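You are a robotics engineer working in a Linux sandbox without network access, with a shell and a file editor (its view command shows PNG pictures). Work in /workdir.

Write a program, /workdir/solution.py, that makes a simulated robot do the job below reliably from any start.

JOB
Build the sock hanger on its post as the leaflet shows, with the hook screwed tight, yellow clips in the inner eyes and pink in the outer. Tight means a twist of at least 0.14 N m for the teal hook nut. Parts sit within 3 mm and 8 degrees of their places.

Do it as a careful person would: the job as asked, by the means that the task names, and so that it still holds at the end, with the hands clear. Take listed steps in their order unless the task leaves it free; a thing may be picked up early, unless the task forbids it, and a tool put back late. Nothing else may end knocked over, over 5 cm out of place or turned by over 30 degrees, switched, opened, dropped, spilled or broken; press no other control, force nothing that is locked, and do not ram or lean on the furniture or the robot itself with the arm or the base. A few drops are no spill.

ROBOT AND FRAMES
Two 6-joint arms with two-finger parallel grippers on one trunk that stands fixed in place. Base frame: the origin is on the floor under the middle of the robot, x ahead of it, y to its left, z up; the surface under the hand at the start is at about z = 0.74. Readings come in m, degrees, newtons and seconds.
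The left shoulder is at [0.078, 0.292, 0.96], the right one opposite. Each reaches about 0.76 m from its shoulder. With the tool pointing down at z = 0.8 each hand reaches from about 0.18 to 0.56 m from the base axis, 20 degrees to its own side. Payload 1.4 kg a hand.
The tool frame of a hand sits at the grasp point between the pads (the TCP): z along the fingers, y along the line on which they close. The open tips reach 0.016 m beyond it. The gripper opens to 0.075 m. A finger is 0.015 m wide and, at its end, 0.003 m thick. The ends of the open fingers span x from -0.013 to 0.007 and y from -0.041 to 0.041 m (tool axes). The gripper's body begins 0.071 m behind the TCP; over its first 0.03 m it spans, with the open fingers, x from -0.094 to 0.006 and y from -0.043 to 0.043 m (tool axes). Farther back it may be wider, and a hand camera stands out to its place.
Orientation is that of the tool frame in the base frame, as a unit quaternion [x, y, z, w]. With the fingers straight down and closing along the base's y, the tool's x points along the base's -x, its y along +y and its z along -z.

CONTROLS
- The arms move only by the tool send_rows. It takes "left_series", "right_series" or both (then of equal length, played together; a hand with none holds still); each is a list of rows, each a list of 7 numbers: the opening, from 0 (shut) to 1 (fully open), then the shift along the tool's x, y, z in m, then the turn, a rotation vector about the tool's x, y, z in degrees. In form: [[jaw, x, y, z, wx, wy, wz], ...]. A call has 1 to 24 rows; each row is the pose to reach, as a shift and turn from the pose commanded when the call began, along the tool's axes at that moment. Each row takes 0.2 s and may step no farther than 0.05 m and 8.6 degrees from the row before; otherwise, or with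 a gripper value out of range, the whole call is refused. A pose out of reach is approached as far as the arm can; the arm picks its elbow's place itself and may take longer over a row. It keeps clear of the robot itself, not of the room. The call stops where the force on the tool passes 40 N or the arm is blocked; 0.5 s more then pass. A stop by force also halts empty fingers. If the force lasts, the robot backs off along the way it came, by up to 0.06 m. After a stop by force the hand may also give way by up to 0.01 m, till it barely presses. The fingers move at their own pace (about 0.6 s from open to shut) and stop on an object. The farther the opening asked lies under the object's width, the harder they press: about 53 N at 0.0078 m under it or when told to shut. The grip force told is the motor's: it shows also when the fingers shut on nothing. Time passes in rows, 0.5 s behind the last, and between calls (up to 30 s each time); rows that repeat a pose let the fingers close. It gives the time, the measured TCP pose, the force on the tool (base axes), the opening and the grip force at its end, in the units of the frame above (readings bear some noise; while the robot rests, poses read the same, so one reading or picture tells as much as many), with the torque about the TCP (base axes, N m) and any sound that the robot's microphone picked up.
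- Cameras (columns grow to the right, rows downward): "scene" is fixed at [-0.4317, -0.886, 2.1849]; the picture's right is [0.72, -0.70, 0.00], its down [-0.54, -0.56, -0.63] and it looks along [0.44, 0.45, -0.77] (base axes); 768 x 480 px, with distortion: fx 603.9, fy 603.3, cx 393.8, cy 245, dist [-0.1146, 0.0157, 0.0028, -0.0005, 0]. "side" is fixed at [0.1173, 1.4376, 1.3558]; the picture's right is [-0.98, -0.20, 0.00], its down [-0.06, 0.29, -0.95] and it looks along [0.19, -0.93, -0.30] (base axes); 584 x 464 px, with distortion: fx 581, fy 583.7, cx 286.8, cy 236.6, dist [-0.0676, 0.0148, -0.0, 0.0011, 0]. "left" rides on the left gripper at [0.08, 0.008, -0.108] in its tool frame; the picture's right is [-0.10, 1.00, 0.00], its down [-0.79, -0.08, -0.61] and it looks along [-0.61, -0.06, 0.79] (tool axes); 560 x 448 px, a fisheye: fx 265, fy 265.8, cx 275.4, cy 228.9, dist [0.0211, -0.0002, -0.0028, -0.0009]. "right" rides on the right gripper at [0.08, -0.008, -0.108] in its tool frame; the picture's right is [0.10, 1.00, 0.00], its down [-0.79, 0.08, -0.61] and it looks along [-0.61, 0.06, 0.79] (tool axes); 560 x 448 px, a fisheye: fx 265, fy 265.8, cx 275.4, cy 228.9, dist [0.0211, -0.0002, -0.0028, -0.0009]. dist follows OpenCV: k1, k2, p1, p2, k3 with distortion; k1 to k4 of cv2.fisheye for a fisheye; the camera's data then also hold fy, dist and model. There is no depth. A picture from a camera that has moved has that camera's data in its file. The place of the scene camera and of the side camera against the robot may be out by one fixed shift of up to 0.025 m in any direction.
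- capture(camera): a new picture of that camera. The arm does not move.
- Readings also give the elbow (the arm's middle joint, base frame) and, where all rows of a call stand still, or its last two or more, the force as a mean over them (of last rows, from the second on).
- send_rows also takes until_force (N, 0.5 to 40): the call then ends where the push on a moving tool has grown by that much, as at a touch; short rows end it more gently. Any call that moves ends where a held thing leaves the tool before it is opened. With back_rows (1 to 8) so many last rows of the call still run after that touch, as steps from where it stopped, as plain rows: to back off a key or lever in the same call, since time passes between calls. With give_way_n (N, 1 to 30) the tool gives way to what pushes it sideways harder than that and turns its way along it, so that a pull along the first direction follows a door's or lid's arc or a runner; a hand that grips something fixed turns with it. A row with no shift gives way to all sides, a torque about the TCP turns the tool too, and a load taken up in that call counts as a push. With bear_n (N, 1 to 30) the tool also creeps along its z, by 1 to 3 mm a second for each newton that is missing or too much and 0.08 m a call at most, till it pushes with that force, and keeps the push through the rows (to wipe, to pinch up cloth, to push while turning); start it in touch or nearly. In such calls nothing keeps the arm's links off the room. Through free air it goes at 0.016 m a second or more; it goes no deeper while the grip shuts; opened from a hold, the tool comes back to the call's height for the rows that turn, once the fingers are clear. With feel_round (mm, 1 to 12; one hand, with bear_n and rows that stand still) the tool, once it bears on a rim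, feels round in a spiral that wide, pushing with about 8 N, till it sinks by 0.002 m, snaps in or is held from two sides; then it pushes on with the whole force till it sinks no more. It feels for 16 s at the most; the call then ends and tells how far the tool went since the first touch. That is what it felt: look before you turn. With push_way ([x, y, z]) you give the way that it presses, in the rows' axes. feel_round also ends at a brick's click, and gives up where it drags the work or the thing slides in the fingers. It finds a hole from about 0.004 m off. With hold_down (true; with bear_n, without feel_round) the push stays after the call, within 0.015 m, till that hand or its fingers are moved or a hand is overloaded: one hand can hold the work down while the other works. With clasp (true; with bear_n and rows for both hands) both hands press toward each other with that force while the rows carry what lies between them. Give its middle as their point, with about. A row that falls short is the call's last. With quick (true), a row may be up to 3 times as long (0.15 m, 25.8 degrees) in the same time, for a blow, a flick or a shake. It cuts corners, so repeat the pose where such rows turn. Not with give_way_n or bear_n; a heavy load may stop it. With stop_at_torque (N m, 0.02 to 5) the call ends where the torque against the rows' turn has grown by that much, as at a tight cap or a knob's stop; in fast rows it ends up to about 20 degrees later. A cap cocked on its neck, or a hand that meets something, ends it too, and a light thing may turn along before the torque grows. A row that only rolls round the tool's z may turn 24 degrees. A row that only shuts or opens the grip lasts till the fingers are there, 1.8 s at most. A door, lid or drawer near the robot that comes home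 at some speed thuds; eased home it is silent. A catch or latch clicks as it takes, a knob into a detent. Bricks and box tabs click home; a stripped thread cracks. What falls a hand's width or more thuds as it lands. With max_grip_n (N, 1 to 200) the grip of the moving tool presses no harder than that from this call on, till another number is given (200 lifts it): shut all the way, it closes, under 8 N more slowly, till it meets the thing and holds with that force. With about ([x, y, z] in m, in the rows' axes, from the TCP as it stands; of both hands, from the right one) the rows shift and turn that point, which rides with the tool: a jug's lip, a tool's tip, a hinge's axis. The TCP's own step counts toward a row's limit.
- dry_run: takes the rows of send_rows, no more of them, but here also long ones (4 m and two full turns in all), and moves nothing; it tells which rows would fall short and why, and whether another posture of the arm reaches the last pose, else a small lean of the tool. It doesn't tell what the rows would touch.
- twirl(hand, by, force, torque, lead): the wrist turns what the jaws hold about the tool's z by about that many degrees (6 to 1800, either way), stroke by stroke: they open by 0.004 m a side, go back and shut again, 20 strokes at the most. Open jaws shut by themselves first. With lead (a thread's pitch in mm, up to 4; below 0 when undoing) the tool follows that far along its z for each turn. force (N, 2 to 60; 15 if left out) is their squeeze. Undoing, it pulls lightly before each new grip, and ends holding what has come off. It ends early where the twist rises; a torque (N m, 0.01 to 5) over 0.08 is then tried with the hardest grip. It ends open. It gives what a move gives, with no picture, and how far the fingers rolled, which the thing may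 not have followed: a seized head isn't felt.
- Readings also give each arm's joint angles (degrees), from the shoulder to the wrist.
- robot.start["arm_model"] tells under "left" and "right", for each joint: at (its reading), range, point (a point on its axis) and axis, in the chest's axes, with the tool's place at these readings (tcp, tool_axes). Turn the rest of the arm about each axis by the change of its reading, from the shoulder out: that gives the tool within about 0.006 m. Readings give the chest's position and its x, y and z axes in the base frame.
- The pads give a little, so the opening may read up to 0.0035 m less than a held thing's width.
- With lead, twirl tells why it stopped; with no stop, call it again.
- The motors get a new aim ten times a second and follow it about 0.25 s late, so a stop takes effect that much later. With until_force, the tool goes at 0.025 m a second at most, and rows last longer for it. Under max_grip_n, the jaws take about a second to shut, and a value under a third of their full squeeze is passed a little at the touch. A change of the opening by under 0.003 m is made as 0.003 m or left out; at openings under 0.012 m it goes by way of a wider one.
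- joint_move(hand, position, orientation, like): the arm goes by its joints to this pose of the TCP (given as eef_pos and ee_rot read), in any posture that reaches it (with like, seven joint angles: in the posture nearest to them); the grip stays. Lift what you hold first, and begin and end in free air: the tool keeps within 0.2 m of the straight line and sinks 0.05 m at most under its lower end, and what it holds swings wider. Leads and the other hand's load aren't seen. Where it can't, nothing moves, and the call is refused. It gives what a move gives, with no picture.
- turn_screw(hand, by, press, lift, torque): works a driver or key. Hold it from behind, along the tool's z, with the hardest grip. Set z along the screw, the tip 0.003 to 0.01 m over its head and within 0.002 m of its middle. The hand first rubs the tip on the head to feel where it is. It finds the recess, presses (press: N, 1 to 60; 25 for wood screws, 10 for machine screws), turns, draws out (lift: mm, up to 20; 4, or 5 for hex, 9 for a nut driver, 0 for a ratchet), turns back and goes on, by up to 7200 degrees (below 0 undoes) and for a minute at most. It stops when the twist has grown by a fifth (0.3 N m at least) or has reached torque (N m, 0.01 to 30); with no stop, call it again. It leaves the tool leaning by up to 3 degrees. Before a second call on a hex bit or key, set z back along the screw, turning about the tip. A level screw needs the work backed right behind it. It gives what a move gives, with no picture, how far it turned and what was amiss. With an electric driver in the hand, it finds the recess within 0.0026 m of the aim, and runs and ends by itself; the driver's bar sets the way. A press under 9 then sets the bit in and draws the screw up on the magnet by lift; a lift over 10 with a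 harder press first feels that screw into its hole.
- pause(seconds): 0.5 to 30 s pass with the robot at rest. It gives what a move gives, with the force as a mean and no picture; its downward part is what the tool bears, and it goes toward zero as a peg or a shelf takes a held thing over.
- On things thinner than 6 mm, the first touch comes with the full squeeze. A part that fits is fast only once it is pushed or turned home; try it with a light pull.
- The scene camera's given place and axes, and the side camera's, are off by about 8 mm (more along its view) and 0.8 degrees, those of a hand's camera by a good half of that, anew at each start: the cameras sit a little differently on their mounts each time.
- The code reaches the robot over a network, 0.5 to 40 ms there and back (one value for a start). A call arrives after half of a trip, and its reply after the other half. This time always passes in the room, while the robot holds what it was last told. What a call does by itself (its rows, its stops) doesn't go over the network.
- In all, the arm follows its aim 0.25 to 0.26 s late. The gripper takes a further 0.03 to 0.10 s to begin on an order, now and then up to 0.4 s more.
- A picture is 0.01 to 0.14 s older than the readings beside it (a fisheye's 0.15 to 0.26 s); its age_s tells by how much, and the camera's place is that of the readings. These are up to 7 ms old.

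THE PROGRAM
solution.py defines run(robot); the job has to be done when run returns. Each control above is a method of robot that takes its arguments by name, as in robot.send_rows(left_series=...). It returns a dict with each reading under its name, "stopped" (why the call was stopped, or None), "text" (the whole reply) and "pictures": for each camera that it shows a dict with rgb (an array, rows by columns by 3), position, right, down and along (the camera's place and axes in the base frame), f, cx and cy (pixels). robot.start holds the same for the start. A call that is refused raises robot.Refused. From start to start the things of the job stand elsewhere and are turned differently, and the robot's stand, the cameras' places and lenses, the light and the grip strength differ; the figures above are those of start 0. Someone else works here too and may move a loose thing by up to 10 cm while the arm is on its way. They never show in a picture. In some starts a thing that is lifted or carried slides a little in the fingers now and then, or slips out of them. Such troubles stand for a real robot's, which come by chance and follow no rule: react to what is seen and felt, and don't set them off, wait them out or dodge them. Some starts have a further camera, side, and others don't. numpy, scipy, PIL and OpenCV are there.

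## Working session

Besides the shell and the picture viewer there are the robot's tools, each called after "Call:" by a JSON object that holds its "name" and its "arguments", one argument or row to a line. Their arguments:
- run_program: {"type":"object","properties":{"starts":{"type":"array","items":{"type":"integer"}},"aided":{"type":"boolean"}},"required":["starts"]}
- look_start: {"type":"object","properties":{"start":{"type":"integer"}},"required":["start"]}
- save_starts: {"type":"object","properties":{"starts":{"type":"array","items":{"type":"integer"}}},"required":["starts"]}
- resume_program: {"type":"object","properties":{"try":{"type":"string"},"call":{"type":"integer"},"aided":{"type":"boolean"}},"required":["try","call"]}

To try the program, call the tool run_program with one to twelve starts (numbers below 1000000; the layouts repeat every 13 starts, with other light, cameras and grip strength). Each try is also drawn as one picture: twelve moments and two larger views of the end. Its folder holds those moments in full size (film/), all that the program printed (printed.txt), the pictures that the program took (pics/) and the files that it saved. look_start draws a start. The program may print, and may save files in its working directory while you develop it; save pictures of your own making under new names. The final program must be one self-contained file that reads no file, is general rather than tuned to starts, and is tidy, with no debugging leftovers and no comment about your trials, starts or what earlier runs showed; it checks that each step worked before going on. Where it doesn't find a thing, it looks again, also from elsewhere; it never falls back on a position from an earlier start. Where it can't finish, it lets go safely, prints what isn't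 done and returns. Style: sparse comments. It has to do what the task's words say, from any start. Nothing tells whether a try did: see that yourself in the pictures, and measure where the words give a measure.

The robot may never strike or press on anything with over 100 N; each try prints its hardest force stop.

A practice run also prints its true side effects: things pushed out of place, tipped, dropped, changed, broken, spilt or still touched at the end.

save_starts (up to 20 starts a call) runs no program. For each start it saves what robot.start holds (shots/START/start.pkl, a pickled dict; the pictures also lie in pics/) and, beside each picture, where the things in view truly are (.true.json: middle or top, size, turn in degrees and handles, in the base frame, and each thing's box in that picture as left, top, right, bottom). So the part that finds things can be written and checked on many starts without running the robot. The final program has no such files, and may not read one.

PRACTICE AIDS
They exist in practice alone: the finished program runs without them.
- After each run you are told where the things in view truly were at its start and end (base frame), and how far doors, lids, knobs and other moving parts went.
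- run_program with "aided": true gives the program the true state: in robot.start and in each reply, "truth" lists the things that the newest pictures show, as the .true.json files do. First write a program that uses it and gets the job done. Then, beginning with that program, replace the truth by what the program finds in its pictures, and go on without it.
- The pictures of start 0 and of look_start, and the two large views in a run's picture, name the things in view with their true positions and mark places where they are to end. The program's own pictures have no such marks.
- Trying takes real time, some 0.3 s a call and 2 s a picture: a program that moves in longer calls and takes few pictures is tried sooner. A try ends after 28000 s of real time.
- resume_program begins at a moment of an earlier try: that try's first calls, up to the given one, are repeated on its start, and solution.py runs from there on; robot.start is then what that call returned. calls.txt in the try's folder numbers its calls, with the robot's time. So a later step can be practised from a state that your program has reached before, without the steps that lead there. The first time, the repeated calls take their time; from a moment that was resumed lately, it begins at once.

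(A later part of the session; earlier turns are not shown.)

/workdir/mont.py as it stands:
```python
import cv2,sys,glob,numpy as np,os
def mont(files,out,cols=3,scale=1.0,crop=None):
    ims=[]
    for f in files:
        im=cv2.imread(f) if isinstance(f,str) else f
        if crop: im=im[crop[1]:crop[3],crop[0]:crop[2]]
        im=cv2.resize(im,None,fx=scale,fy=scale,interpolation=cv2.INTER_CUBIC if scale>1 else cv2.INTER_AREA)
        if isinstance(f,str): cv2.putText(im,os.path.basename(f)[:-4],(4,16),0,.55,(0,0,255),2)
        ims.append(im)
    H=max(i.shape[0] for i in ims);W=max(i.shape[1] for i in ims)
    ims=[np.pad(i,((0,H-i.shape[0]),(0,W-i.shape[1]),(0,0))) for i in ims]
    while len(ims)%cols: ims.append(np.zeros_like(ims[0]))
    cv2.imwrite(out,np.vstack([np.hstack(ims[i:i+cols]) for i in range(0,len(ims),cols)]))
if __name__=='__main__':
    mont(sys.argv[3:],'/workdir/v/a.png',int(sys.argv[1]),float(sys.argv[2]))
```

View /workdir/v/b.png

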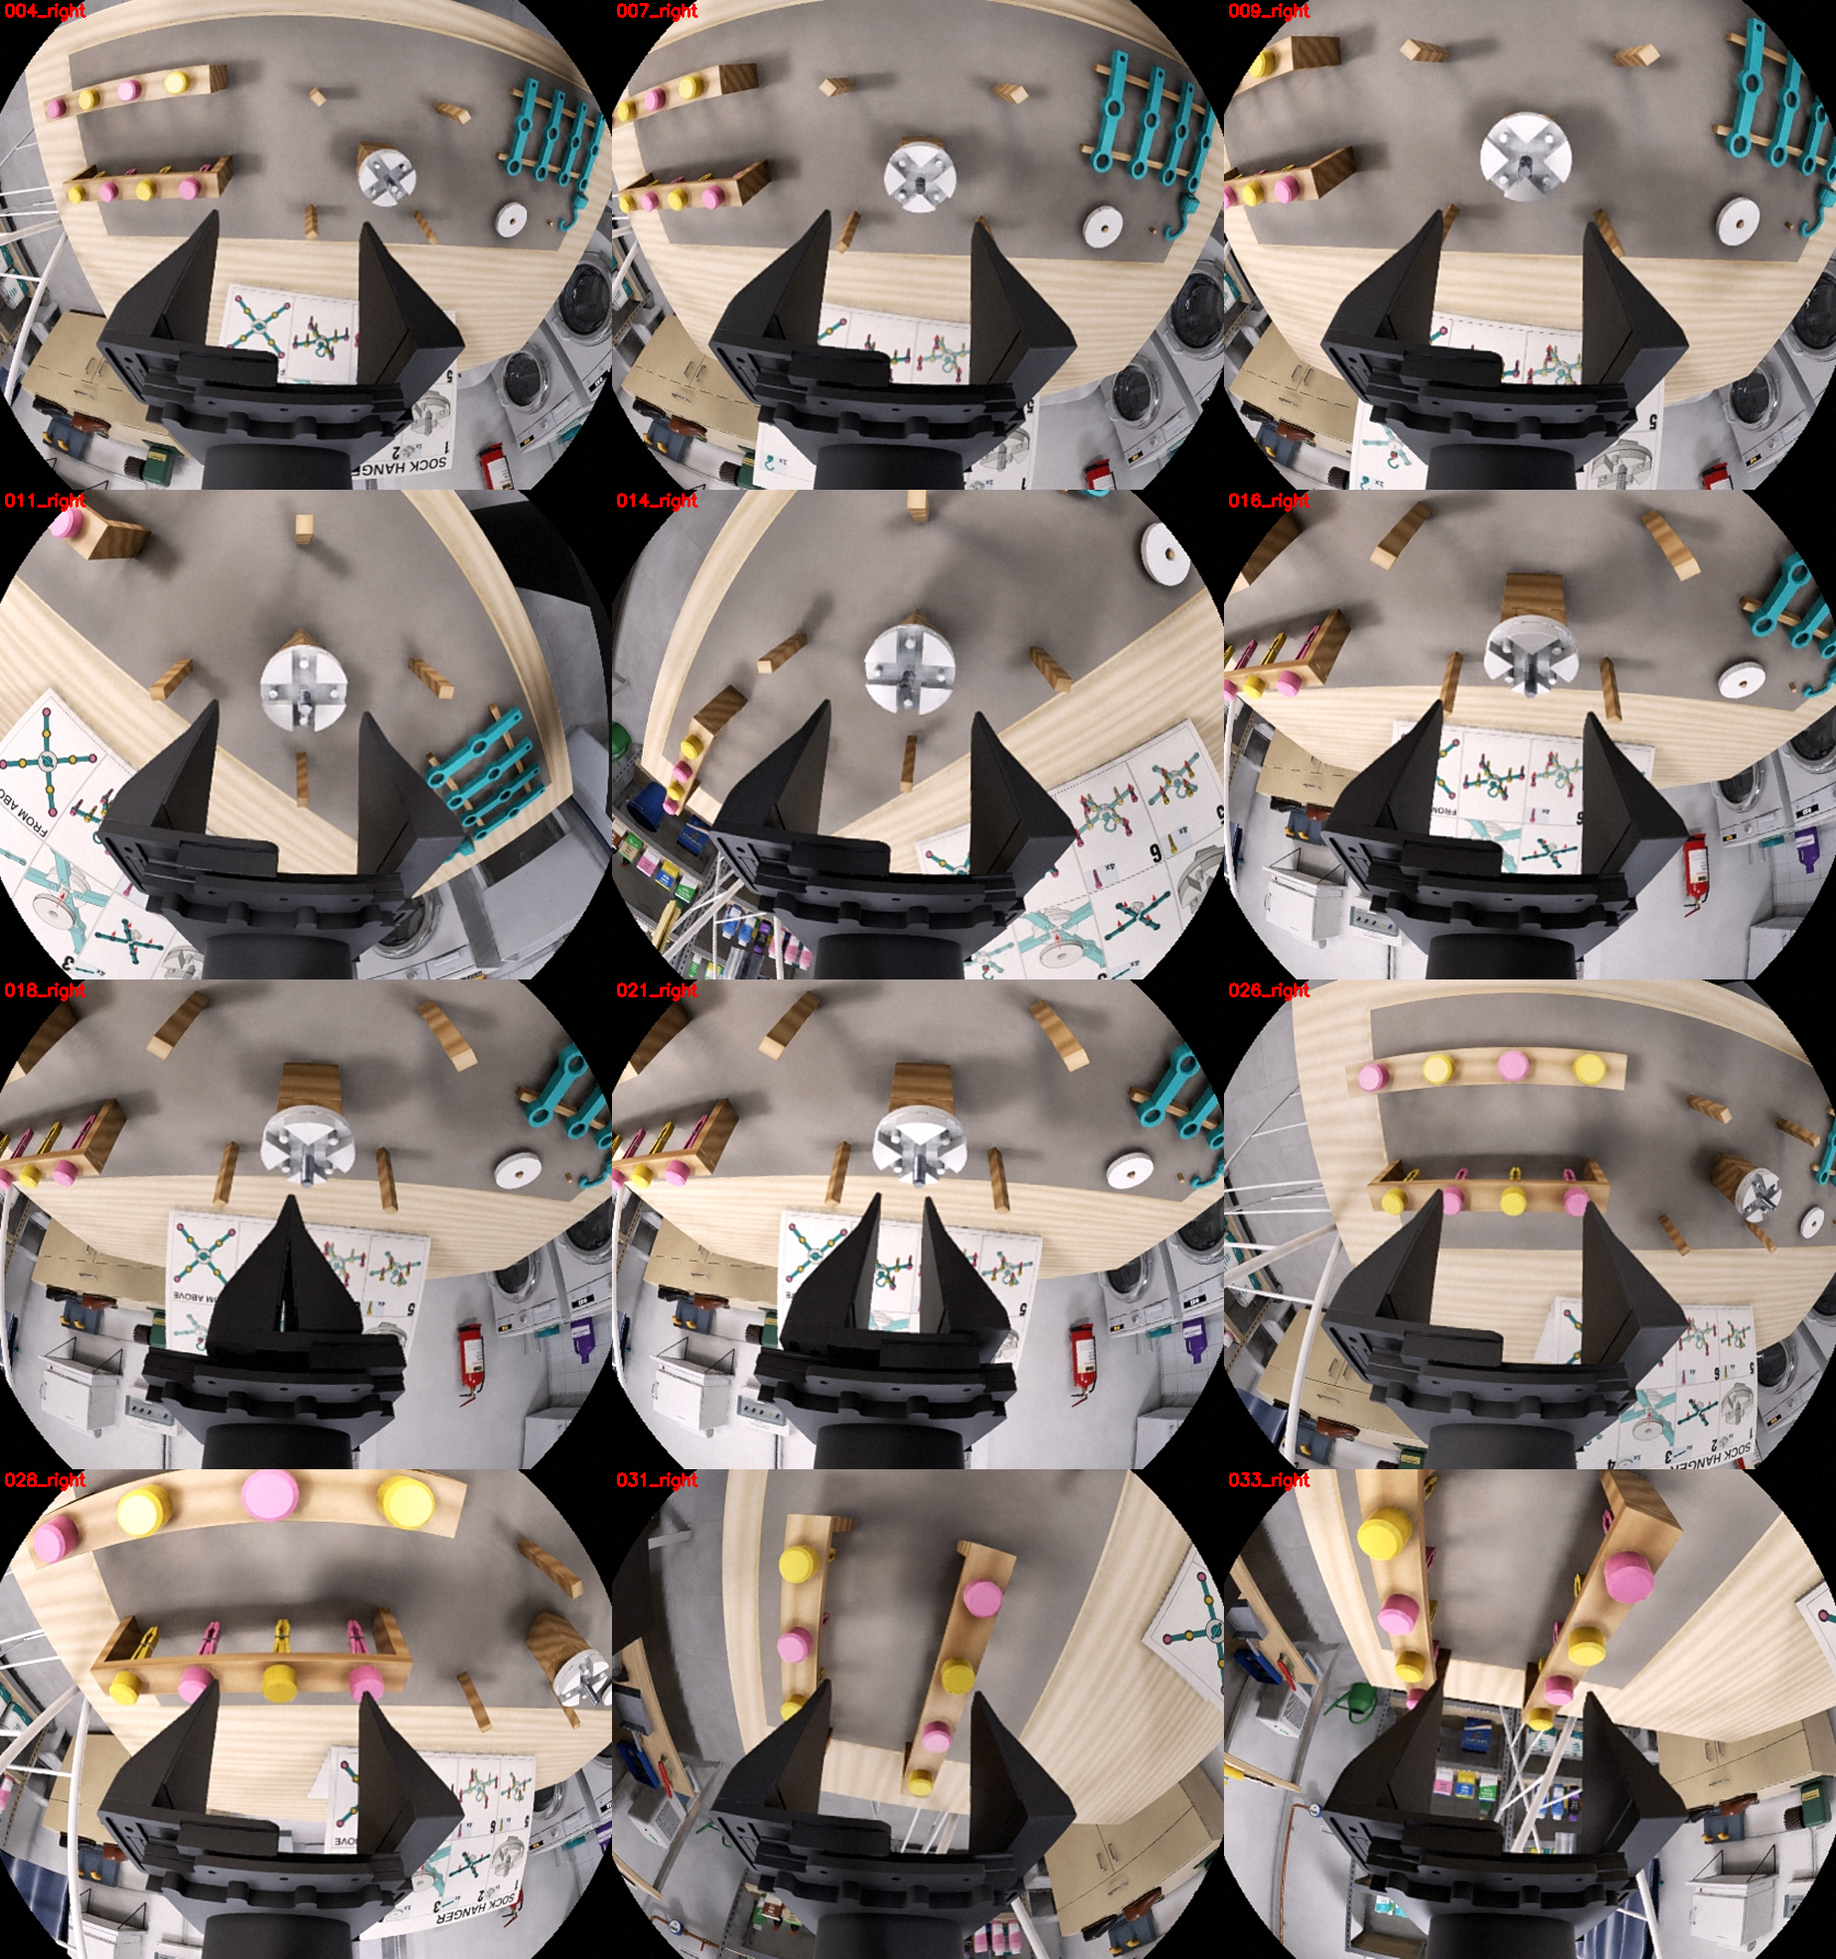

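View /workdir/v/a.png

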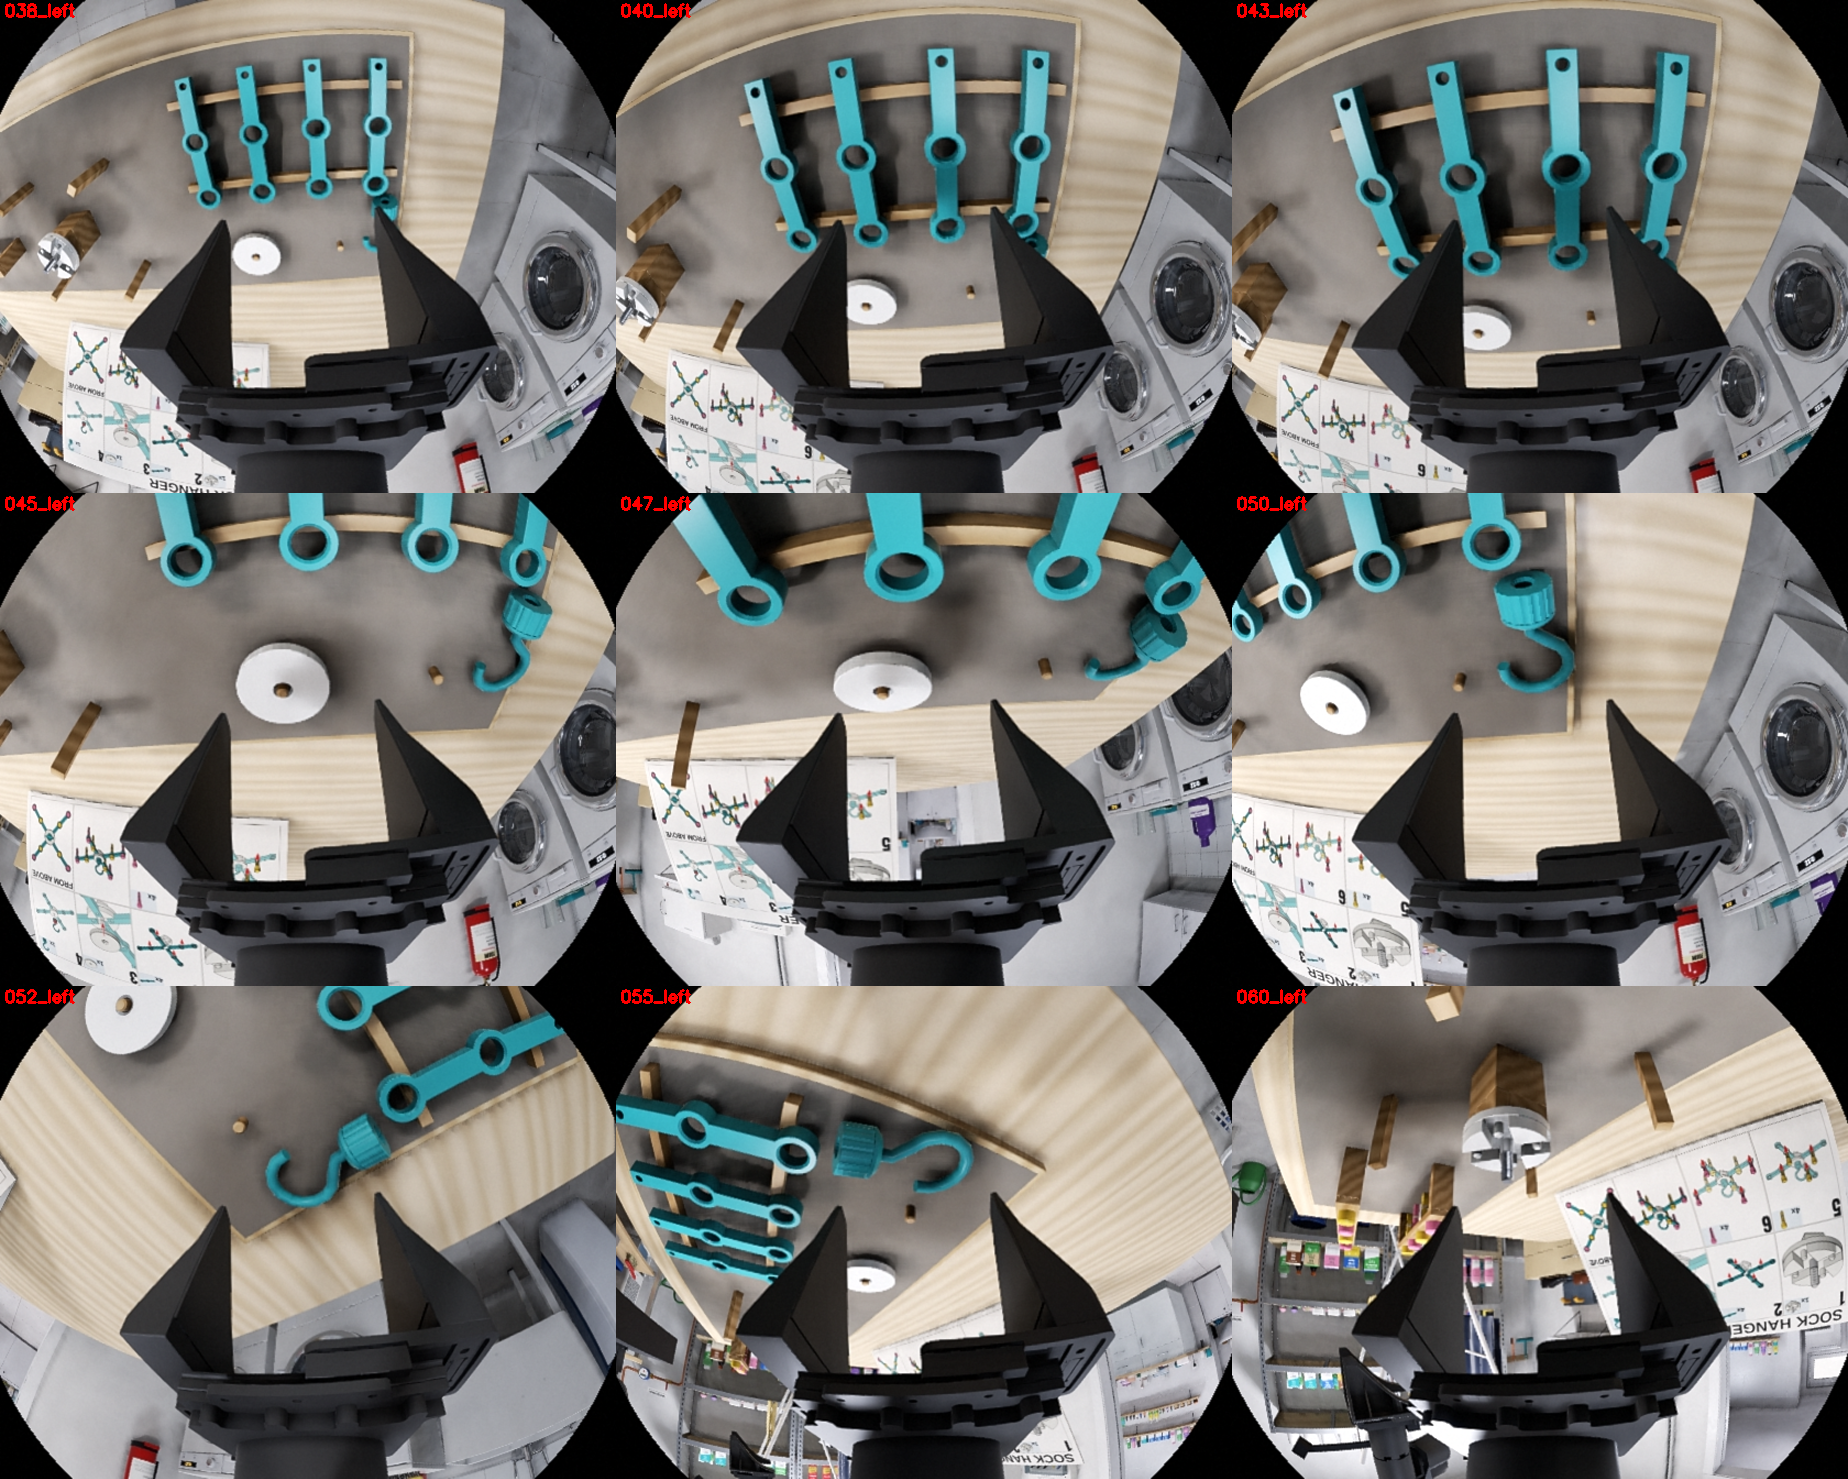

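```bash
cd /workdir; python3 -c "
import cv2,numpy as np
from mont import mont
P='runs/004_start0/pics/'
def c(n,x,y,r=55): 
    im=cv2.imread(P+n+'.png'); return cv2.resize(im[y-r:y+r,x-r:x+r],(520,520),interpolation=cv2.INTER_CUBIC)
mont([c('009_right',276,143),c('011_right',278,181),c('018_right',282,150),c('050_left',276,128,65),c('055_left',260,150,70),c('028_right',230,170,55)],'v/a.png',3)
"
```

```text
(no output)
```

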